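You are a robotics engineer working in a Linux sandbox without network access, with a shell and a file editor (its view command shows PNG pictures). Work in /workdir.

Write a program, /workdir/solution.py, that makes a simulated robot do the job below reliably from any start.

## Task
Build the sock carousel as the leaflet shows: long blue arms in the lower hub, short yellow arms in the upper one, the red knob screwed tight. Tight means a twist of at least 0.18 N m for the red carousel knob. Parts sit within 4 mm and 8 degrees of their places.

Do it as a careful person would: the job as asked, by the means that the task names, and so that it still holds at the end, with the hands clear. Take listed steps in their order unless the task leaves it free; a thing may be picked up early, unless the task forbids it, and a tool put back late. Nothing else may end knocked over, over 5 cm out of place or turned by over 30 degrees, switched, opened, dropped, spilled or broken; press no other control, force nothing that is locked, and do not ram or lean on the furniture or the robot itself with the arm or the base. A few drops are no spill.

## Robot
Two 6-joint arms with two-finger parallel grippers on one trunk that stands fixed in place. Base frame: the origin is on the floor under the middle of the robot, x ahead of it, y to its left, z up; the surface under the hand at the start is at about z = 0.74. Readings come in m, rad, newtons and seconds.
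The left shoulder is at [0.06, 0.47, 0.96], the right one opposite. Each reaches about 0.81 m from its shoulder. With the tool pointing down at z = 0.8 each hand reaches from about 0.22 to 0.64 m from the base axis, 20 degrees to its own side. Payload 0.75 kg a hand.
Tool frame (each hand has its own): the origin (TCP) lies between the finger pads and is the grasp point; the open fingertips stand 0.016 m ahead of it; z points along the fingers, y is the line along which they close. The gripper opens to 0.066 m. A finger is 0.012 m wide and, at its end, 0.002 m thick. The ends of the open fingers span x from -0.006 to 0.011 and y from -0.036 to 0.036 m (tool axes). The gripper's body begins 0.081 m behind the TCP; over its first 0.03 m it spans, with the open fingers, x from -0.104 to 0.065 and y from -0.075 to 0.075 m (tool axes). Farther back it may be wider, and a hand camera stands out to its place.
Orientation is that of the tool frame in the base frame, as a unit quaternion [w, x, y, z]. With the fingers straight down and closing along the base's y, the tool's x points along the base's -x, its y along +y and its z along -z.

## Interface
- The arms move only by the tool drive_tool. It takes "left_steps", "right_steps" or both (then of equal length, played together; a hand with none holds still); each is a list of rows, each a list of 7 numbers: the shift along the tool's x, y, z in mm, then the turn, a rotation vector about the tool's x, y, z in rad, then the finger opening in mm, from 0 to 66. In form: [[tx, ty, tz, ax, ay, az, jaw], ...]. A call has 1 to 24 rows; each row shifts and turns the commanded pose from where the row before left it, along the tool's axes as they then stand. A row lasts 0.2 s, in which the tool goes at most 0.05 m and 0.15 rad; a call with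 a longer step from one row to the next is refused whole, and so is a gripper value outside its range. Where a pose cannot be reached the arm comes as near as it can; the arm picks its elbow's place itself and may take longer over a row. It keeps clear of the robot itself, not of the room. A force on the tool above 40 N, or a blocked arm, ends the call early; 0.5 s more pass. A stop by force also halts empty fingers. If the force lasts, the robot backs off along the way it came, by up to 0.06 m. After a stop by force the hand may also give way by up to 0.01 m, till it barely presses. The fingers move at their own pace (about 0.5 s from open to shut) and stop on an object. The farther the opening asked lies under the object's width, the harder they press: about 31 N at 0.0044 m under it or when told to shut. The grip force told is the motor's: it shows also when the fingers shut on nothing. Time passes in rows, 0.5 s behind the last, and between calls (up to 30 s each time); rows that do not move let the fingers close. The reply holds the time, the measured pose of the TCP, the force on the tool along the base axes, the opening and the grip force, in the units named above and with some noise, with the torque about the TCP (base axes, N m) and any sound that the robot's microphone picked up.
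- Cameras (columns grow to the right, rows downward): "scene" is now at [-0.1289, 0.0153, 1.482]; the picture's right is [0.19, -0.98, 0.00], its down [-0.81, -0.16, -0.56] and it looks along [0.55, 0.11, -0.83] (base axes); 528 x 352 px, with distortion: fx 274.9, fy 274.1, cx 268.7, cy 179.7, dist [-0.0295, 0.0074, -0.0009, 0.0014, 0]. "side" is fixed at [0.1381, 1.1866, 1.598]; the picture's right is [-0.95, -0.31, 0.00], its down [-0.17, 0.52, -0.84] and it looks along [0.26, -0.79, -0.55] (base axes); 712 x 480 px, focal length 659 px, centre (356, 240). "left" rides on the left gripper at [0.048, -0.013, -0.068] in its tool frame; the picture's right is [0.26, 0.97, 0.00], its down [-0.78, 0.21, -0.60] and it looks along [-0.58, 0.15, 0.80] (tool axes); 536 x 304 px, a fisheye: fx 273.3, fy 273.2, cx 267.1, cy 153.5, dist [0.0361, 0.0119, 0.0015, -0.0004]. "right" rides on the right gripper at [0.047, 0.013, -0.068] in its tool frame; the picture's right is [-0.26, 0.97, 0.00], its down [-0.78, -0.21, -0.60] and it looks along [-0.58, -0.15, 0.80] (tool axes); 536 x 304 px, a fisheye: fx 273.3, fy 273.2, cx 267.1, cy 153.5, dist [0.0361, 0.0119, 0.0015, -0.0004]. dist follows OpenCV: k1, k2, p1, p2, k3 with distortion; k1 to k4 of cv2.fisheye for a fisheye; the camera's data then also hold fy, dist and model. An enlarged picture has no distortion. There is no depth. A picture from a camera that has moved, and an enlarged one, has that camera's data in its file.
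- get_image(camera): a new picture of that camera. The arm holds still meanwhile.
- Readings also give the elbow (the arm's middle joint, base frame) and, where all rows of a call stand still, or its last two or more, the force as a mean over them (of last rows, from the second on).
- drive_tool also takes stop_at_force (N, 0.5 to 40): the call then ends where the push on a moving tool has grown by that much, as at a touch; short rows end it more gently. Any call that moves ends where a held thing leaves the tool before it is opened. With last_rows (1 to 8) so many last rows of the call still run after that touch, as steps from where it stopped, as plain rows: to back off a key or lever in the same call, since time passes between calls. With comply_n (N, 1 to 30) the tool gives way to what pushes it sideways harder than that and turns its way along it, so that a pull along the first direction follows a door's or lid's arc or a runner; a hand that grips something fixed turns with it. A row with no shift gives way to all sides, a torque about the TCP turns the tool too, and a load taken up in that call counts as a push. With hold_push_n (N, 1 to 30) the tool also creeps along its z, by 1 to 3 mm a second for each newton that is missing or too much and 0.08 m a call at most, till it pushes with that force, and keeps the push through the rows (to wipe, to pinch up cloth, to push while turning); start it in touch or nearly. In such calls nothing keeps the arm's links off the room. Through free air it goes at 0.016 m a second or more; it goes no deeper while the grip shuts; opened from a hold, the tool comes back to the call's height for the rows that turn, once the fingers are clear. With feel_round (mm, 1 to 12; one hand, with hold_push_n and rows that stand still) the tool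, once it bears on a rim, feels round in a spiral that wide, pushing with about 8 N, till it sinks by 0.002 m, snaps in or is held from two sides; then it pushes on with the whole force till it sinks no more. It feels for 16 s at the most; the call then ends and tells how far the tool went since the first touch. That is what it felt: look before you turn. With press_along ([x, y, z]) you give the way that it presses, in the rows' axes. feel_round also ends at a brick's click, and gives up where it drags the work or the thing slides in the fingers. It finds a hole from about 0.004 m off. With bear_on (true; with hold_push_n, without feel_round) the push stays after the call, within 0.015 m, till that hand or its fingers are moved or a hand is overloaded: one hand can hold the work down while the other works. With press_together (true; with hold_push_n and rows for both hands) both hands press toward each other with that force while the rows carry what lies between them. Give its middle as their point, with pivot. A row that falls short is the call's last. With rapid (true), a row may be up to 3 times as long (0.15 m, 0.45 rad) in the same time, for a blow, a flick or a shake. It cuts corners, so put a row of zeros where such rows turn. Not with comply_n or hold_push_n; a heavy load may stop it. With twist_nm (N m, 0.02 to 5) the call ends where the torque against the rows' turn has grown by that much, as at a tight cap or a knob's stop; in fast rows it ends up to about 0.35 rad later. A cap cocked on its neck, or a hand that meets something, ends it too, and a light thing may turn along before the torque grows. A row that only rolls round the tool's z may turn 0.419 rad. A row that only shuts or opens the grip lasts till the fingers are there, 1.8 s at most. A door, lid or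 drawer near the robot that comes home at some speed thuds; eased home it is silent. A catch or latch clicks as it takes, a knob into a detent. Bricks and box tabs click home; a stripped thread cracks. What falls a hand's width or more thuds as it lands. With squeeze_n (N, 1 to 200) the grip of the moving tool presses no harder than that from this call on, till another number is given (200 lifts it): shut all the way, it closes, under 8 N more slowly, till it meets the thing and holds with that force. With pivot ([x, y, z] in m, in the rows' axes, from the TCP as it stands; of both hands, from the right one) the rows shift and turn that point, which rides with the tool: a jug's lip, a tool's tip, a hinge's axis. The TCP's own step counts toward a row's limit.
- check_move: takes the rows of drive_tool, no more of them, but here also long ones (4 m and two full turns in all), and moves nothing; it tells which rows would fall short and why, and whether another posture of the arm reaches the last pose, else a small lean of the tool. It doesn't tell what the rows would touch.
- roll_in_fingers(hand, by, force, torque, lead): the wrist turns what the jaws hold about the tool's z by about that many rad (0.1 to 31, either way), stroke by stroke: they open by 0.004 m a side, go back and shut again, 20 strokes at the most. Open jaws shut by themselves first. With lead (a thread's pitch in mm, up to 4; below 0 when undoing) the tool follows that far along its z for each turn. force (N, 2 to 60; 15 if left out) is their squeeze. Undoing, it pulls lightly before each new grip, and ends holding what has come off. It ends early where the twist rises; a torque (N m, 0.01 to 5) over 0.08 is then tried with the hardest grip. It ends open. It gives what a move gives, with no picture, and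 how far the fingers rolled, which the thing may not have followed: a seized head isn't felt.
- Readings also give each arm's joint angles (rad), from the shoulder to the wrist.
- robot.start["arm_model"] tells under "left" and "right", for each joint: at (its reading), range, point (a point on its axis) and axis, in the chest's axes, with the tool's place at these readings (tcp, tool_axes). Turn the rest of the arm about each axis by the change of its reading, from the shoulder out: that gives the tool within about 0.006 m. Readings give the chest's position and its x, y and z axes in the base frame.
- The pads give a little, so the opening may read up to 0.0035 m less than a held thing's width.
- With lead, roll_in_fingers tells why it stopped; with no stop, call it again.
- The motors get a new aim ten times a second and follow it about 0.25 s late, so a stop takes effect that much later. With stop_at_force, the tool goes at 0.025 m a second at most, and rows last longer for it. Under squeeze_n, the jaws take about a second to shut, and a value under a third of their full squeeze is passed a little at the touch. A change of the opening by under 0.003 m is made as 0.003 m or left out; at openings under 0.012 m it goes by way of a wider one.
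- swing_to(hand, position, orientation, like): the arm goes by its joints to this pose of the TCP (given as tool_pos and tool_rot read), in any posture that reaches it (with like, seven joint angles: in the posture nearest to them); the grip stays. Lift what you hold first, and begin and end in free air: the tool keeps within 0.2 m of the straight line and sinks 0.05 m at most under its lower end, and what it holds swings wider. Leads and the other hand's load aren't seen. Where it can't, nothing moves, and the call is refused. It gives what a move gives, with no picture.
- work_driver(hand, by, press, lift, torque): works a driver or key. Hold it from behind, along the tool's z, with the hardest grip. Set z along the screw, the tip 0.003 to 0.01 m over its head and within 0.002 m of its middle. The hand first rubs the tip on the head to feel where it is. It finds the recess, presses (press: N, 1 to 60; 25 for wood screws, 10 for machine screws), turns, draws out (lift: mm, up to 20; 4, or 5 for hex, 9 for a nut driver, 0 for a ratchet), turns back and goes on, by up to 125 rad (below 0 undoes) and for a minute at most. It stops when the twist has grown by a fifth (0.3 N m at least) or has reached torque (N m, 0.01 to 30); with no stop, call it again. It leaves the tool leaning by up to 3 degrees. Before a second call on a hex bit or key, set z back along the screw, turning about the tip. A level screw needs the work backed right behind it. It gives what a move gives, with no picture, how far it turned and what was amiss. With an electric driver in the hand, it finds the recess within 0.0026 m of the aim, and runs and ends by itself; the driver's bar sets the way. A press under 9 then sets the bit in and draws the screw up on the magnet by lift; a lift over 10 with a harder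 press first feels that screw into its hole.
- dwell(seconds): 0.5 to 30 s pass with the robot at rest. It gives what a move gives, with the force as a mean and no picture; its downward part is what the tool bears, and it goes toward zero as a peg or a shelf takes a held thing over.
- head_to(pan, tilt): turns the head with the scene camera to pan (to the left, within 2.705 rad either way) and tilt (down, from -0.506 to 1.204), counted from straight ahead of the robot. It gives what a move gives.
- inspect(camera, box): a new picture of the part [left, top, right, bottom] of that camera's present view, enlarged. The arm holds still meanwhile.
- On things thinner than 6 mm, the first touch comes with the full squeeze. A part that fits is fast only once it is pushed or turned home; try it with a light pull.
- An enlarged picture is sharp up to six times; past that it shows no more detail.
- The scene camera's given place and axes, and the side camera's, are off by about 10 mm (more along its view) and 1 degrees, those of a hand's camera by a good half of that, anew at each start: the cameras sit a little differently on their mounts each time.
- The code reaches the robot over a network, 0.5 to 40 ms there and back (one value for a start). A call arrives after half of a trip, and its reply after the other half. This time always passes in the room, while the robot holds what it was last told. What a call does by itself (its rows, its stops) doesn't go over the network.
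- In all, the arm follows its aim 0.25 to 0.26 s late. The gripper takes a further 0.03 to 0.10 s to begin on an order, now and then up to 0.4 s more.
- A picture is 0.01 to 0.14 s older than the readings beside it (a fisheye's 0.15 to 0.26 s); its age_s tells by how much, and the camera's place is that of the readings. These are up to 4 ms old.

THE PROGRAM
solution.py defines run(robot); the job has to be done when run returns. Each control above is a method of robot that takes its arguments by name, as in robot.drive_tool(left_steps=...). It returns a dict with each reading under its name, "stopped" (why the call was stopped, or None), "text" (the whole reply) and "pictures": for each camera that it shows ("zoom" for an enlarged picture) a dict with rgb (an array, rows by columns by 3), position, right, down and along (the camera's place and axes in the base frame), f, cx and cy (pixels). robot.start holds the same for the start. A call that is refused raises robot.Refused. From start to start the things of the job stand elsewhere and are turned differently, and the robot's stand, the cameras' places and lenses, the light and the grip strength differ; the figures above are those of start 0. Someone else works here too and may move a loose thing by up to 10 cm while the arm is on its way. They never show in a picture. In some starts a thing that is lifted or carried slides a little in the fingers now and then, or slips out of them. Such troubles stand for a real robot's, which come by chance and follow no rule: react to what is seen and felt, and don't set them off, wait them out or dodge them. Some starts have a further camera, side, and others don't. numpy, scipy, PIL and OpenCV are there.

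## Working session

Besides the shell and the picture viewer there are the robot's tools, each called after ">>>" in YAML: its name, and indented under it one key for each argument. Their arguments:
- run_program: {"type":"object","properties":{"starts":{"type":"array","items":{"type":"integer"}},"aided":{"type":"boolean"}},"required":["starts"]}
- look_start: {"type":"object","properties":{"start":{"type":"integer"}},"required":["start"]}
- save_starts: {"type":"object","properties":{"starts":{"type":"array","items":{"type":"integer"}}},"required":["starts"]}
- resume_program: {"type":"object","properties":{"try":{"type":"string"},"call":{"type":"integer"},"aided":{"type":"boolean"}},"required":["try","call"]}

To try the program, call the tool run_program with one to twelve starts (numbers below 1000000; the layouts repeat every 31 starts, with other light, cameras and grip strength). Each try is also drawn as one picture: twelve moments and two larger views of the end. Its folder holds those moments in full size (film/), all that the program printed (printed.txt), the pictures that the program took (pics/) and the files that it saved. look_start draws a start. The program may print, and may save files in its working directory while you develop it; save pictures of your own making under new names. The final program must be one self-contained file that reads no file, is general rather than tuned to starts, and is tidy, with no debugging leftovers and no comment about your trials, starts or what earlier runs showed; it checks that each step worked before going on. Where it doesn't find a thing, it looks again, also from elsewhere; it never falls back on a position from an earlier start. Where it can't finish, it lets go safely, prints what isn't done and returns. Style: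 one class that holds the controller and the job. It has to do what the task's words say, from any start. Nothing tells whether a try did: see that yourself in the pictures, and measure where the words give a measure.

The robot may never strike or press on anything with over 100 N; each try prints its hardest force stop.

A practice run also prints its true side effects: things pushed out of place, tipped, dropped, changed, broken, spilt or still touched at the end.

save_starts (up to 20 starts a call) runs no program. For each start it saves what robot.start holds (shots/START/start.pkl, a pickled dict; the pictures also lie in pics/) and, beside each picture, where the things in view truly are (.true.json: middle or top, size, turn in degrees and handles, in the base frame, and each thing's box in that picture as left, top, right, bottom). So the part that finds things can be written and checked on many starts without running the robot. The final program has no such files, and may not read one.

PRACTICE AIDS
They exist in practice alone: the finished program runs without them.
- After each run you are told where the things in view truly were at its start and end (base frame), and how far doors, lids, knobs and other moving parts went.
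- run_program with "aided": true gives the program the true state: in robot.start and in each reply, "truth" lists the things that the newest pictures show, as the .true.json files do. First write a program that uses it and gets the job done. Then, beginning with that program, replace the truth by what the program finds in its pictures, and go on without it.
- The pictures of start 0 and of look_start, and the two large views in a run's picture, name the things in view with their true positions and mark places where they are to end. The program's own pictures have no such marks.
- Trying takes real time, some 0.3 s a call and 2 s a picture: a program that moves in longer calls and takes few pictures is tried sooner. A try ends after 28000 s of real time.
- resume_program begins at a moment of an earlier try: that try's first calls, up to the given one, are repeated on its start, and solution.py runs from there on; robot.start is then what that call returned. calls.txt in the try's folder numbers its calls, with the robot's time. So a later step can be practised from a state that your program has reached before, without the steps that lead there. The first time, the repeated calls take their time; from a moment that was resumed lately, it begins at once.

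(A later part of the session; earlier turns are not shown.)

```bash
cd /workdir; wc -l src/*.py; cat src/75_placing.py
```

```text
   190 src/10_geometry.py
    63 src/20_shapes.py
   183 src/25_models.py
   271 src/30_vision.py
    20 src/32_mosaic.py
   148 src/35_search.py
   306 src/40_motion.py
    81 src/50_looking.py
    66 src/55_calibrating.py
   195 src/60_finding.py
   336 src/70_handling.py
   435 src/75_placing.py
   206 src/80_arms.py
    94 src/90_job.py
  2594 total

    # ------------------------------------------------------------------------ fitting a part

    def stack(self):
        """The foot and the round parts that are on its rod, from below."""
        return [self.thing(name) for name in SEATS if any(thing.name == name and thing.fitted for thing in self.things)]

    def core(self):
        return np.vstack([carry(part.pose, part.shape.points) for part in self.stack()])

    def restack(self, work):
        """Makes all that is built follow one of its parts."""
        base = work.pose[:3, 3] - (SEATS[work.name] + work.proud) * UP
        for part in self.stack():
            part.pose = placed(part.pose, base + (SEATS[part.name] + part.proud) * UP)
            for k, arm in part.arms.items():
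                arm.pose = at(z=arm.proud) @ slot_pose(part.pose, k)

    def built(self, *but):
        return screens_of([thing for thing in self.things if thing.fitted and thing not in but])

    def watch(self, hand, task, side, unlike):
        """Takes the other hand's camera to where it sees a task from a new side, out of the working hand's way."""
        viewer = self.other(hand)
        bearing = heading(viewer.shoulder - task.work.pose[:3, 3]) + 35 * side + self.daring * self.random.normal()
        self.open(viewer)
        for span in 190, 300:
            q = self.viewpoint(viewer, task.points(), span, bearing, task.rise, extra=self.arm_points(hand, task.way.low),
                               screens=self.screens(hand) + self.built(task.work), unlike=unlike)
            if q is not None:
                return self.travel(viewer, q)
        raise RuntimeError("no place from which to watch")

    def view(self, hand, task):
        shot = self.snap(self.other(hand), task.points())
        shot.doubt, shot.screens = (3, 0.3), shot.screens + self.built(task.work)
        return shot

    def observe(self, hand, task, shots, steady=False):
        """Measures the held part against the work, which may be taken as steady; False if one does not show."""
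        part, work = (Record(shape=thing.shape, pose=thing.pose) for thing in (hand.held, task.work))
        poses, doubt = self.pivots(hand)
        register([part, work], [[pose, work.pose] for pose in poses], shots, 14, 0.1 if steady else 0.02)
        upright = task.work.shape.kind != "hub"
        if not steady:
            shifts = block(*[np.arange(-12, 13, 2)] * 3) if len(shots) > 1 else across(shots[0], work, 12)
            work.pose = best_move(work, shots, shifts, (0,) if upright else (0, -4, 4, -9, 9), [part])
        fit([part, work], [doubt, spread(0.05 if steady else 4, 0.1 if upright else (1, 1, 4))], shots, (12, 8, 5, 3, 2, 2))
        if min(body.match for body in (part, work, *shots)) < 0.52 - self.daring / 100:
            return False
        if part.shape.kind == "arm" and not steady and tenon_shown(part, shots) < -0.5:
            return False
        self.set_pose(hand.held, part.pose)
        task.work.pose = work.pose
        self.restack(task.work)
        return True

    def leaves_room(self, hand, task):
        """Whether the hand, as it now holds its part, can bring it to its goal without meeting the rod or a hub."""
        postures = [inverse(hand, at(z=height) @ task.goal() @ inv(hand.grip), 1) for height in (20, 0, -12)]
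        return all(q is not None and self.clearance(hand, q, self.core(), hand.width, None, 8) > -4 for q in postures)

    def align(self, hand, task, side):
        """Brings the tip of the held part to just above its goal, as seen from two sides."""
        part, shots = hand.held, []
        for _ in range(4):
            self.watch(hand, task, side, shots)
            side = -side
            if not self.observe(hand, task, shots + [self.view(hand, task)]):
                shots = []
                continue
            turn = np.degrees(norm(gap(part.pose, task.goal())[3:]))
            if shots and turn < 3:
                for height in 6, 4, 3, 2.2, 1.5:
                    miss = self.creep(hand, carry(hand.grip, task.tip), carry(task.goal(), task.tip) + height * UP)
                    if norm(self.excess(hand)) > 10:
                        return False
                    if height < 5 and norm(miss[:2]) < 0.6:
                        break
                return True
            if not self.leaves_room(hand, task):
                return False
            if turn > 1:
                self.glide(hand, at(z=20) @ task.goal() @ inv(hand.grip), 4)
            self.creep(hand, carry(hand.grip, task.tip), carry(task.goal(), task.tip) + 11 * UP)
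            shots = [self.view(hand, task)]
        return False

    def depth(self, hand, task):
        """Looks how far the held part has gone into its place."""
        if not self.observe(hand, task, [self.view(hand, task)], True):
            return -np.inf
        miss = carry(task.goal(), task.tip) - carry(hand.held.pose, task.tip)
        return miss[2] if norm(miss[:2]) < 7 else -np.inf

    def sink(self, hand, tip, steps, wiggle=True, aim=None):
        """Lowers the held part by steps, feeling round where it catches; False if it is held up.

        The aim gives way to what guides the part, but not across an arm: there the hub would only turn along.
        """
        point, out = carry(hand.grip, tip), hand.held.pose[:2, 0]
        guided = np.outer(out, out) if hand.held.shape.kind == "arm" else np.eye(2)
        aim = carry(hand.pose, point) if aim is None else aim
        for step in steps:
            here = carry(hand.pose, point)
            aim, lag = np.r_[aim[:2] + guided @ (here - aim)[:2] / 2, here[2] - step], max(2.2, 0.4 * step)
            self.creep(hand, point, aim)
            circle = np.vstack([np.zeros(3), ring(2.5, 0, 4), carry(rz(45), ring(4, 0, 4)), np.zeros(3)])
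            for sideways in np.diff(circle, axis=0) if wiggle else ():
                if carry(hand.pose, point)[2] - aim[2] < lag:
                    break
                self.shift(hand, sideways, 2)
            if carry(hand.pose, point)[2] - aim[2] >= lag:
                return False
        return True

    def descend(self, hand, q):
        """Comes to a posture from a little above it, since a long swing may end too low."""
        if self.room(hand, q, self.arm_points(self.other(hand))) < 24:
            self.park(self.other(hand))
        above = self.shifted(hand, q, (30 * UP, 15 * UP))
        self.travel(hand, next((high for high in above if self.line(hand, q, forward(hand, high), 12)), q))
        self.glide(hand, forward(hand, q))

    def enter(self, hand, task):
        """Takes the held part to the work and so far into its place that it cannot get out sideways."""
        part = hand.held
        self.descend(hand, task.way.q)
        part.task = task
        for side in 1, -1.5, 0.6:
            if self.align(hand, task, side * task.side) and task.start(part.pose[2, 3] - task.goal()[2, 3]):
                return
            self.lift_clear(hand)
            self.measure_grip(hand)
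        raise RuntimeError("the %s does not go in" % part.name)

    def lift_clear(self, hand):
        part = hand.held
        self.glide(hand, at(z=max(part.task.goal()[2, 3] + 25 - part.pose[2, 3], 3)) @ hand.pose, 8, False)

    def height_of(self, part, task, shot):
        """How far above its place a picture shows a part, or None; brings the turn of a hub up to date."""
        base, place, arm = task.base, task.place(), part.shape.kind == "arm"
        turns = range(-8, 9, 4) if arm else range(-36, 36, 6) if part.shape.kind == "hub" else (0,)
        spins = [base.pose @ rz(turn) @ inv(base.pose) for turn in turns]
        pair = seen, below = Record(shape=part.shape, pose=place), Record(shape=base.shape, pose=base.pose)
        shot.doubt, shot.screens = (3, 0.3), shot.screens + self.built(base, part)
        register(pair, [[at(z=z) @ spin @ place, spin @ base.pose if arm else base.pose]
                        for spin in spins for z in (0, 5, 10)], [shot])
        fit(pair, [spread((0.1, 0.1, 3), (1, 1, 3)), spread(0.05, (0.2, 0.2, 3))], [shot], (10, 7, 5, 3, 2))
        if min(seen.match, below.match + 0.15) < 0.5:
            return None
        part.pose = placed(seen.pose, place[:3, 3])
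        base.pose = placed(below.pose, base.pose[:3, 3])
        return (seen.pose - place)[2, 3] - (below.pose - base.pose)[2, 3]

    def confirm(self, part):
        """Looks whether a part is in the place it was meant for, and how far it stands proud of it."""
        task = part.task
        base, viewer, place = task.base, self.other(task.hand), task.place()
        points = np.vstack([carry(place, part.shape.key), carry(base.pose, base.shape.key)])
        points = points[points[:, 2] < place[2, 3] + part.shape.height + 1]
        for hand, rise in (viewer, 28), (task.hand, 35), (viewer, 50):
            self.open(hand)
            shot = self.look(hand, points, 220, heading(hand.shoulder - base.pose[:3, 3]) + self.daring * self.random.normal(),
                             rise, 15, screens=self.screens(self.other(hand)) + self.built(base, part))
            height = shot and self.height_of(part, task, shot)
            if height is not None and -4 < height < task.leeway:
                self.count_fitted(part, height if part.shape.kind in ("arm", "knob") else 0)
                return True
        return False

    def count_fitted(self, part, proud):
        part.fitted, part.proud = True, max(proud, 0)
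        if part.shape.kind == "arm":
            part.task.base.arms[part.task.way.slot] = part
        self.restack(part.task.base)

    def leave_in_place(self, hand):
        """Lets go of a part that has been fitted, and looks whether it stays."""
        part = hand.held
        self.let_go(hand)
        if not self.confirm(part):
            self.miss(part, "is not in its place")

    # ------------------------------------------------------------------------ the round parts

    def way_down(self, hand, grip, jaw, seat):
        """The best posture from which to lower a round part along the rod, and how far above its seat it has to go free."""
        loose = [thing for thing in self.things if not thing.fitted]
        cloud, best = self.obstacles(hand, loose, self.park_posture(self.other(hand))), Record(cost=np.inf)
        for bearing in range(0, 360, 15):
            top, bottom = (placed(rz(bearing), self.foot.pose[:3, 3] + z * UP) @ inv(grip) for z in (ROD_TOP + 25, seat))
            q = self.fine(hand, top)
            if q is None or strain(q) > best.cost:
                continue
            for fall in range(0, max(ROD_TOP - seat - 19, 1), 6):
                low = self.fine(hand, at(z=fall) @ bottom)
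                if low is not None and self.clearance(hand, low, cloud, jaw, None, 8) > (3 if hand.held else 5):
                    cost = fall / 2 + strain(q) + strain(low) / 2 + np.abs(low - q).max() / 10
                    if cost < best.cost and self.line(hand, q, at(z=fall) @ bottom, 20):
                        best = Record(cost=cost, q=q, fall=fall, low=low)
                    break
        return best

    def onto_rod(self, part, steps):
        """Fetches a round part and slides it on the rod's end; gives the hand that still holds it."""
        seat, costs, knob = SEATS[part.name], {}, part.name == "knob"

        def later(hand, grasp):
            if (hand.name, grasp.style) not in costs:
                costs[hand.name, grasp.style] = self.way_down(hand, grasp.grip, min(66, grasp.width + 10), seat).cost
            return costs[hand.name, grasp.style]

        def upright(height):
            return placed(swing_onto(part.pose[:3, 2], UP) @ part.pose, carry(self.foot.pose, height * UP))

        def start(above):
            return (self.sink(hand, np.zeros(3), [above + 3, *steps], aim=upright(ROD_TOP)[:3, 3])
                    and (not knob or self.depth(hand, task) > 1.5))

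        hand = self.fetch(part, later)
        way = self.way_down(hand, hand.grip, min(66, hand.width + 11), seat)
        if way.cost == np.inf:
            raise RuntimeError("the %s is held the wrong way" % part.name)
        base = self.stack()[-1]
        task = Record(
            hand=hand, way=way, work=base if knob else self.foot, base=base, tip=np.zeros(3), start=start, side=1,
            rise=10, leeway=13 if knob else 5, goal=lambda: upright(ROD_TOP), place=lambda: upright(seat),
            points=lambda: carry(self.foot.pose, lathe((28, ROD_TOP - 35), (25, ROD_TOP + 50))))
        self.enter(hand, task)
        return hand

    def add_round(self, name):
        """Slides a round part down the rod to its seat."""
        part = self.thing(name)
        if part.fitted:
            return
        hand = self.onto_rod(part, [7, 7] if name == "cover" else [7, 7, 7])
        depth = part.pose[2, 3] - part.task.place()[2, 3] - part.task.way.fall - 5
        if depth > 30:
            self.park(self.other(hand))
        count = max(int(depth / 16), 0) + 1
        if self.sink(hand, np.zeros(3), [depth / count] * count):
            self.sink(hand, np.zeros(3), [5], False)
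        self.leave_in_place(hand)

    # ------------------------------------------------------------------------ the knob

    def set_knob(self):
        """Stands the knob on the thread."""
        knob = self.thing("knob")
        if not knob.fitted:
            hand = self.onto_rod(knob, [])
            self.sink(hand, np.zeros(3), [2, 2], False)
            self.relax(hand)
            self.leave_in_place(hand)

    def over_knob(self, knob):
        """Brings the nearer hand, open, round the knob from straight above."""
        hand = self.nearest_first(knob)[0]
        self.park(self.other(hand))
        self.open(hand)
        q = inverse(hand, at(*knob.pose[:3, 3] + KNOB_GRIP * UP) @ ry(180), 1)
        if q is None:
            raise RuntimeError("the knob is out of reach")
        q[5] = -STROKE / 2
        home = unit((hand.shoulder - knob.pose[:3, 3]) * (1, 1, 0))
        hand.exit = self.shifted(hand, q, [32 * UP + back * home for back in range(0, 61, 10)])[0]
        self.travel(hand, hand.exit)
        self.glance(hand, knob)
        self.glide(hand, placed(forward(hand, q), knob.pose[:3, 3] + KNOB_GRIP * UP))
        return hand

    def grip_knob(self, hand, knob, roll):
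        """Shuts the hand on the knob, with the wrist rolled to an angle and its axis in the knob's."""
        self.set_jaw(hand, 44)
        q = inverse(hand, placed(ry(180), hand.pose[:3, 3]), 0)
        self.swing(hand, np.r_[(hand.q if q is None else q)[:5], roll])
        self.refit(hand, knob, 0.5)
        for _ in range(3):
            if norm(self.creep(hand, np.zeros(3), knob.pose[:3, 3] + KNOB_GRIP * UP) * (1, 1, 0.4)) < 0.8:
                break
        self.set_jaw(hand, 0)
        if abs(hand.width - HOLDS["knob"][20]) > 4:
            raise RuntimeError("the knob was missed")

    def roll(self, hand, degrees, push, **stops):
        """Rolls the wrist while pushing down; True if the call was stopped."""
        count = int(abs(degrees) / 20) + 1
        rows = [[0, 0, 0, 0, 0, float(np.radians(degrees) / count), 0]] * count
        self.note(self.robot.drive_tool(**{hand.name + "_steps": rows}, hold_push_n=push, **stops))
        return bool(self.reply["stopped"])

    def leave_knob(self, hand, knob):
        """Takes the hand off the knob and looks whether the knob is down on the cover."""
        self.open(hand)
        self.swing(hand, hand.q)
        self.swing(hand, np.r_[hand.exit[:5], hand.q[5]])
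        if not self.confirm(knob):
            knob.fitted = False
            self.miss(knob, "is not on the rod")
        if knob.proud > 1.5:
            raise RuntimeError("the knob is not down on the cover")

    def run_knob_down(self):
        """Turns the knob till it resists; after a setback it first backs it off, in case it was cocked."""
        self.set_knob()
        knob = self.thing("knob")
        hand = self.over_knob(knob)
        if self.daring and knob.proud > 5:
            self.grip_knob(hand, knob, STROKE / 2)
            self.roll(hand, -STROKE, 3)
        for _ in range(10):
            self.grip_knob(hand, knob, -STROKE / 2)
            if self.roll(hand, STROKE, 4, twist_nm=TWIST / 2):
                break
            knob.pose = at(z=-PITCH * STROKE / 360) @ knob.pose
        self.leave_knob(hand, knob)

    def tighten_knob(self):
        """Turns the knob by small steps up to its twist, pushing so hard that the foot does not turn along."""
        knob = self.thing("knob")
        hand = self.over_knob(knob)
        for push in 16, 23, 30:
            self.grip_knob(hand, knob, -STROKE / 2)
            twists = [0, 0]
            while len(twists) < 22 and np.mean(twists[-2:]) < TWIST and not self.roll(hand, 4, push):
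                twists.append(abs(self.reply[hand.name + "_wrist_torque"][2]))
            if np.mean(twists[-2:]) >= TWIST:
                return self.leave_knob(hand, knob)
        raise RuntimeError("the knob does not get tight")

    # ------------------------------------------------------------------------ the foot

    def choose_site(self):
        """The best place to which the foot can slide: one hand has to reach its top from straight above."""
        here = self.foot.pose[:3, 3]
        sites = np.vstack([here, block(self.front[0] + np.arange(60, 200, 7), np.arange(-240, 241, 8), (here[2],))])
        ways = np.linspace(here, sites, 12)[..., :2]

        def room(*things):
            return cKDTree(np.vstack([carry(thing.pose, thing.shape.points)[:, :2] for thing in things])).query(ways)[0]

        near, far = np.sort([norm((sites - hand.shoulder)[:, :2], axis=1) for hand in self.hands], axis=0)
        boards, moved = room(*self.boards), norm(sites - here, axis=1)
        costs = (5 * np.maximum(near - 520, 0) + np.maximum(far - 600, 0) / 3 + moved / 20 + 15 * (moved > 0)
                 + 2 * np.maximum(self.front[0] + 80 - sites[:, 0], 0) + 1000 * (boards.min(0) < min(84, boards[0, 0] - 1)))
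        for part in self.loose(self.left) + self.loose(self.right):
            apart = room(part)
            costs += 8 * (apart.min(0) < 90) + 8 * (apart[-1] < 160)
        return sites[np.argmin(costs)]

    def off_way(self, points):
        """How far points lie to the side of the foot's way to its site."""
        way = np.linspace(self.foot.pose[:3, 3], self.site, 20)
        return cKDTree(way[:, :2]).query(points[:, :2])[0]

    def shaded(self, part):
        """Whether a part could not be taken once the arms hang round the rod."""
        apart = norm((carry(part.pose, part.shape.points) - self.site)[:, :2], axis=1).min()
        if not 160 < apart < 230:
            return apart < 230
        self.things.append(Record(name="canopy", shape=SHAPES["canopy"], pose=at(*self.site)))
        plan = self.plan_take(part)
        self.things.pop()
        return plan is None

    def make_room(self):
        """Moves the parts away that lie in the foot's way, or are needed late and would then be under the arms."""
        parts = sorted(self.loose(self.left) + self.loose(self.right), key=self.urgency)
        early = [next((part for part in parts if part.name == name), None) for name in ("post", "blue hub", "blue arm")]
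        for part in parts:
            if self.off_way(carry(part.pose, part.shape.points)).min() < 86 or part not in early and self.shaded(part):
                if self.plan_take(part):
                    self.examine_or_miss(part)
                    self.move_aside(part)

    def set_foot(self):
        """Gets the foot to a good site with room round it; chooses the site anew if the foot was moved off it."""
        if self.site is None or self.settled and norm((self.foot.pose[:3, 3] - self.site)[:2]) > 30:
            self.site, self.settled = self.choose_site(), False
        if not self.settled:
            self.make_room()
            self.slide_foot()
            self.settled = True

    def slide_foot(self):
        """Slides the foot to its site, by its rod."""
        foot = self.foot
        self.find_foot()
        shift = (self.site - foot.pose[:3, 3]) * (1, 1, 0)
        if norm(shift) < 9:
            return
        built = [thing for thing in self.things if thing.fitted]
        clouds = {hand: self.obstacles(hand, built, self.park_posture(self.other(hand))) for hand in self.hands}

        def later(hand, grasp):
            way = [self.fine(hand, at(*shift * share) @ foot.pose @ grasp.tool) for share in (1, 0.5)]
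            if not 30 < grasp.style[1] < 85 or any(q is None or self.clearance(hand, q, clouds[hand], 30) < 8 for q in way):
                return np.inf
            return abs(way[0][3]) / 10 + abs(grasp.style[1] - 65) / 5 + grasp.middle[2] / 15

        plans = filter(None, (self.choose_grasp(hand, foot, later) for hand in self.hands))
        plan = min(plans, key=lambda plan: plan.cost, default=None)
        if plan is None:
            raise RuntimeError("the foot cannot be taken")
        self.take(foot, plan, 20)
        hand = plan.hand
        goal = at(*shift) @ hand.pose
        self.glide(hand, at(z=4) @ goal, 6, False)
        self.shift(hand, (goal[:3, 3] - hand.pose[:3, 3]) * (1, 1, 0))
        self.relax(hand)
        foot.pose = at(*foot.pose[:2, 3], TABLE)
        self.restack(foot)
        self.let_go(hand, 20)
        self.park(hand)
        self.find_foot()
        if norm((self.site - foot.pose[:3, 3])[:2]) > 14 + self.daring:
            raise RuntimeError("the foot did not get to its site")

    def find_foot(self, least=0):
        """Looks with the scene camera whether the foot stands more than a least distance off its place."""
        foot = self.foot
        shot = self.overview(carry(foot.pose, foot.shape.key), 25)
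        shot.screens = shot.screens + self.built(foot)
        seen = Record(shape=foot.shape, pose=at(*foot.pose[:2, 3], TABLE))
        if self.locate(seen, shot, 25, doubt=((8, 8, 1), 0.1)) < 0.45:
            loose = [thing for thing in self.things if not thing.fitted]
            known, self.things = self.things, loose
            seen = self.search("foot", [self.overview(TABLE_VIEW)], self.area(0))
            self.things = known
        if seen.match > 0.4 and norm((seen.pose - foot.pose)[:3, 3]) > least:
            foot.pose = seen.pose
            self.restack(foot)
```

```bash
cd /workdir; cat src/80_arms.py; cat src/90_job.py
```

```text
    # ------------------------------------------------------------------------ the arms

    def ways_in(self, hand, grip, hub, headings):
        """For each heading at which an arm with this grip can be put into a hub: the cost and the postures."""
        core, ways, room = self.core(), [], None
        for bearing in headings:
            tool = slot_pose(placed(rz(bearing), hub.pose[:3, 3]), 0) @ inv(grip)
            q, low = self.fine(hand, at(z=TENON + 25) @ tool), self.fine(hand, tool)
            if q is not None and low is not None and np.abs(q - low).max() < 25:
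                room = room or room_round(hand_bodies(18), carry(inv(tool), core), 12)
                if room < (1.5 if hand.held else 5):
                    return []
                cramped = inverse(hand, at(z=TENON + 70) @ tool) is None
                ways.append(Record(cost=strain(q) + strain(low) / 2 + 90 / room + 40 * cramped, heading=bearing, q=q, low=low))
        return ways

    def way_in(self, hand, grip, hub, turning):
        """The best way to a free slot, if need be after turning the hub."""
        slots = {k: heading(slot_pose(hub.pose, k)[:3, 0]) for k in range(5) if k not in hub.arms}
        others = [bearing for bearing in range(0, 360, 20) if min(abs(wrap(bearing - slot)) for slot in slots.values()) > 6]
        ways = self.ways_in(hand, grip, hub, [*slots.values(), *(others if turning and hub.arms else ())])
        for way in ways:
            way.slot = min(slots, key=lambda k: abs(wrap(way.heading - slots[k])))
            way.turn = wrap(way.heading - slots[way.slot])
            way.turn *= abs(way.turn) > 3
            way.cost += (25 + abs(way.turn) / 15) * bool(way.turn)
        return min(ways, key=lambda way: way.cost, default=Record(cost=np.inf, turn=0))

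    def stroke(self, hand, hub, turn):
        """The best path for a fingertip that turns a hub by one of its arms, or None."""
        axis, best = hub.pose[:3, 3], None
        home, way = heading(axis - hand.shoulder), np.sign(turn)
        other = self.other(hand)
        cloud = self.obstacles(hand, hub.arms.values(), other.q if other.held else self.park_posture(other))
        own = np.vstack([carry(arm.pose, arm.shape.points) for arm in hub.arms.values()])
        for arm, lean, roll in itertools.product(hub.arms.values(), (0, 20, 35, 50), (0, 180)):
            radius, first = arm.shape.end - 5, heading(arm.pose[:3, 0])
            tool = rz(home) @ ry(180 - lean) @ rz(roll) @ at(-2.5, 0, -16)
            facing = np.radians(first + turn - home)
            girth = 3.7 + 6.5 * abs(np.sin(facing)) + 3 * abs(np.cos(facing))
            bearings = np.linspace(first - 20 * way, first + turn - np.degrees(girth / radius) * way, int(abs(turn) / 5) + 6)
            poses = [at(*carry(at(*axis) @ rz(bearing), (radius, 0, 23))) @ tool for bearing in bearings]
            path = [self.fine(hand, pose) for pose in (at(z=35) @ poses[0], *poses, at(z=35) @ poses[-1])]
            if all(q is not None for q in path) and np.abs(np.diff(path, axis=0)).max() < 25:
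                cost = np.mean([strain(q) for q in path]) + lean / 3 + roll / 60
                if ((best is None or cost < best.cost) and self.clearance(hand, path[1], own, 0, None, 8) > 5
                        and all(self.clearance(hand, q, cloud, 0, None, 15) > 10 for q in path)):
                    best = Record(cost=cost, hand=hand, path=path)
        return best

    def turn_hub(self, hub, turn):
        """Turns a hub by about so many degrees, or by a part of that if no more can be reached."""
        for turn in turn, turn / 2, turn - 360 * np.sign(turn), turn / 4:
            strokes = [self.stroke(hand, hub, turn) for hand in self.hands if not hand.held]
            if any(strokes):
                break
        else:
            raise RuntimeError("the hub cannot be turned")
        stroke = min(filter(None, strokes), key=lambda stroke: stroke.cost)
        hand = stroke.hand
        self.park(self.other(hand))
        self.set_jaw(hand, 0)
        self.travel(hand, stroke.path[0])
        self.glide(hand, forward(hand, stroke.path[1]))
        self.follow(hand, stroke.path[2:-1], False)
        self.follow(hand, stroke.path[-3:-2], False)
        self.glide(hand, at(z=35) @ hand.pose)
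        hub.pose = hub.pose @ rz(turn)
        self.restack(hub)
        self.find_turn(hand, hub)

    def bring_slot(self, hand, grip, hub):
        """Turns a hub till a free slot stands where a hand with this grip can fill it."""
        for _ in range(3):
            turn = self.way_in(hand, grip, hub, True).turn
            if turn:
                self.turn_hub(hub, turn)

    def find_turn(self, hand, hub):
        """Measures how a hub is turned, by its arms."""
        self.open(hand)
        arms, points = list(hub.arms.values()), carry(hub.pose, ring(hub.arms[min(hub.arms)].shape.end, 28, 8))
        shots = [self.look(hand, points, 270, heading(hand.shoulder - hub.pose[:3, 3]), 55, 20), self.overview(points, 20)]
        shots, first, best = [shot for shot in shots if shot], hub.pose, (-np.inf, hub.pose)
        for shot in shots:
            shot.doubt = (3, 0.2)
        for turn in range(-180, 180, 2):
            hub.pose = first @ rz(turn)
            self.restack(hub)
            score = sum(sum(slide(thing, [shot], grid(6, 3), 4) for thing in (hub, *arms)).max() for shot in shots)
            best = max(best, (score - abs(turn) / 1000, hub.pose), key=lambda option: option[0])
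        hub.pose = best[1]
        self.restack(hub)
        fit([hub, *arms], [spread(2, (1, 1, 3))] * (len(arms) + 1), shots, (16, 12, 8, 5, 3, 2))
        turns = [heading((inv(slot_pose(hub.pose, k)) @ arm.pose)[:3, 0]) for k, arm in hub.arms.items()]
        hub.pose = placed(hub.pose @ rz(np.mean(turns)), first[:3, 3])
        self.restack(hub)

    def buried(self, part):
        """Whether another loose part lies over a part."""
        own = carry(part.pose, part.shape.points)
        tree = cKDTree(own[:, :2])
        for other in self.things:
            if other is not part and not other.fitted:
                points = carry(other.pose, other.shape.points)
                apart, nearest = tree.query(points[:, :2])
                if (apart < 4).any() and np.mean((points[:, 2] - own[nearest, 2])[apart < 4]) > 0:
                    return True
        return False

    def urgency(self, part):
        """Sorts loose parts: those on top of others and near the rod come first, then the upright ones."""
        apart = norm((carry(part.pose, part.shape.middle) - self.site)[:2])
        return (1000 * self.buried(part) - 300 * (apart < 220) + 100 * (part.pose[2, 2] < 0.7) + min(apart, 400)
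                + 20 * self.daring * self.random.random())

    def add_arm(self, name, count):
        """Puts one more arm into a hub, unless it has so many, and sees that all are down in their slots."""
        hub, costs = self.thing(name), {}

        def later(hand, grasp):
            key = hand.name, grasp.style, hub.pose.tobytes()
            if key not in costs:
                upright = abs(grasp.across[1]) > 0.9 and grasp.grip[2, 2] < 0
                costs[key] = self.way_in(hand, grasp.grip, hub, True).cost + 0.3 * grasp.middle[0] if upright else np.inf
            return costs[key]

        if len(hub.arms) < count:
            arms = [thing for thing in self.things if thing.name == hub.name.replace("hub", "arm") and not thing.fitted]
            arms.sort(key=self.urgency)
            arm = next(filter(self.plan_take, arms), arms[0])
            self.insert(self.fetch(arm, later, lambda plan: self.bring_slot(plan.last, plan.final.grip, hub)), hub)
        for arm in hub.arms.values():
            for _ in range(2):
                if arm.proud > 2.6:
                    self.press_home(arm)
            if arm.proud > 3.5 + self.daring / 5:
                raise RuntimeError("a %s does not go down" % arm.name)

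    def insert(self, hand, hub):
        """Puts the arm in a hand into a free slot."""
        arm = hand.held
        if self.way_in(hand, hand.grip, hub, False).cost == np.inf:
            self.bring_slot(hand, hand.grip, hub)
        way = self.way_in(hand, hand.grip, hub, False)
        if way.cost == np.inf:
            raise RuntimeError("no free slot is within reach")

        def start(above):
            self.sink(hand, task.tip, [above + 2, 4], False, carry(task.goal(), task.tip))
            depth = self.depth(hand, task)
            for enough in TENON - 2, 12:
                if 1 < depth < enough:
                    count = int((TENON + 2 - depth) / 5) + 1
                    out = arm.pose[:3, 0] * (1, 1, 0)
                    in_line = hub.pose[:3, 3] + out * ((carry(arm.pose, task.tip) - hub.pose[:3, 3]) @ out)
                    self.sink(hand, task.tip, [(TENON + 2 - depth) / count] * count, enough < 15, in_line)
                    depth = self.depth(hand, task)
            return depth > 10

        home = heading(self.other(hand).shoulder - hub.pose[:3, 3])
        task = Record(
            hand=hand, way=way, work=hub, base=hub, tip=-TENON * UP, start=start, rise=25, leeway=14,
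            side=np.sign(wrap(way.heading - home, 180)) or 1,
            goal=lambda: slot_pose(hub.pose, way.slot) @ at(0.6, 0, TENON), place=lambda: slot_pose(hub.pose, way.slot),
            points=lambda: np.vstack([carry(hub.pose, hub.shape.key[::4]),
                                      carry(arm.pose, np.vstack([block((-6, 6), (-4, 4), (-20, -10, 10)), (70, 0, 5)]))]))
        self.enter(hand, task)
        self.relax(hand)
        self.leave_in_place(hand)

    def press_home(self, arm):
        """Presses an arm that stands proud into its slot, with the shut fingers' lowest edge over its tenon."""
        spot, options = carry(arm.pose, (5, 0, 9.5)), []
        for hand in self.hands:
            cloud = self.obstacles(hand, [arm], self.park_posture(self.other(hand)))
            for turn, lean, (roll, edge) in itertools.product(range(-75, 76, 25), (25, 40, 55), ((0, 9), (180, -4))):
                tool = at(*spot) @ rz(heading(-arm.pose[:3, 0]) + turn) @ ry(180 - lean) @ rz(roll) @ at(-edge, 0, -16)
                low, high = self.fine(hand, tool), self.fine(hand, at(z=30) @ tool)
                if low is not None and high is not None and all(self.clearance(hand, q, cloud, 0) > 2 for q in (low, high)):
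                    cost = strain(low) + abs(turn) / 5 + lean / 4 + 15 * (hand is not arm.task.hand)
                    options.append((cost + self.daring * self.random.random(), hand, high, np.array([edge, 0, 16.0])))
        if not options:
            raise RuntimeError("the %s cannot be pressed" % arm.name)
        _, hand, high, tip = min(options, key=lambda option: option[0])
        self.set_jaw(hand, 0)
        self.travel(hand, high)
        for height in 12, 6, 3:
            self.creep(hand, tip, spot + height * UP)
        self.creep(hand, tip, spot - (arm.proud + 4) * UP, 2)
        self.glide(hand, forward(hand, high))
        if not self.confirm(arm):
            arm.proud = 0

    def line_up(self):
        """Turns the yellow arms over the blue ones."""
        lower, upper = self.thing("blue hub"), self.thing("yellow hub")
        for _ in range(5):
            self.park(self.right)
            for hub in lower, upper:
                self.find_turn(self.left, hub)
            turn = wrap(heading(lower.pose[:3, 0]) - heading(upper.pose[:3, 0]), 72)
            if abs(turn) < 2.5:
                return
            self.turn_hub(upper, turn)

    # ------------------------------------------------------------------------ the job

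    def empty_hands(self):
        """Gets both hands empty, open and parked."""
        self.sag = 0
        for hand in self.hands:
            self.swing(hand, hand.q)
        for hand in self.hands:
            shared = hand.held and hand.held in (self.foot, self.other(hand).held)
            if shared or not hand.held and self.room(hand, hand.q, self.obstacles(hand)) < 10:
                self.let_go(hand)
        for hand in self.hands:
            if hand.held:
                if hand.held.task:
                    self.lift_clear(hand)
                hand.held.task = None
                self.put_down(hand)
        for hand in self.hands:
            self.park(hand)
            self.open(hand)

    def recover(self):
        """Tidies up after a setback, and finds what was lost or has moved."""
        self.empty_hands()
        if self.foot and self.foot.fitted:
            self.find_foot(7)
            for hub in self.stack():
                if hub.arms:
                    self.find_turn(self.left, hub)
        while self.lost:
            self.find_again(self.lost[0])
        if self.site is not None:
            self.set_foot()

    def persist(self, step, *arguments):
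        """Does a step; after a setback it tidies up and tries again, each time with more varied choices."""
        for attempt in range(ATTEMPTS):
            self.daring = 5 * attempt
            try:
                if attempt:
                    self.recover()
                return step(*arguments)
            except self.troubles as trouble:
                print("Setback: %s." % trouble)
        raise RuntimeError("too many setbacks")

    def prepare(self):
        for hand in self.hands:
            self.swing(hand, hand.q)
        for hand in self.hands:
            self.park(hand)
        self.calibrate_all(self.first_look())
        for hand in self.hands:
            self.survey(hand)
            self.park(hand)
        self.foot.fitted = True

    def steps(self):
        """The job's steps in the leaflet's order: what each is called, its method and its arguments."""
        yield "finding the parts", self.prepare
        yield "setting the foot", self.set_foot
        for name in "post", "blue hub", "spool", "yellow hub":
            yield "the " + name, self.add_round, name
            for count in range(1, 6) if name.endswith("hub") else ():
                yield "arm %d of the %s" % (count, name), self.add_arm, name, count
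        yield "the cover", self.add_round, "cover"
        yield "setting the knob on the rod", self.set_knob
        yield "lining the arms up", self.line_up
        yield "screwing the knob on", self.run_knob_down
        yield "tightening the knob", self.tighten_knob

    def stand_clear(self):
        """Sets down what the hands hold, and takes them away."""
        for attempt in range(3):
            self.daring = 10 * attempt
            try:
                return self.empty_hands()
            except self.troubles as trouble:
                print("Setback: %s." % trouble)

    def build(self):
        steps = list(self.steps())
        try:
            while steps:
                self.persist(*steps[0][1:])
                steps.pop(0)
        except self.troubles:
            print("Not done: %s." % ", ".join(step[0] for step in steps))
        self.stand_clear()


def run(robot):
    CarouselBuilder(robot).build()
```

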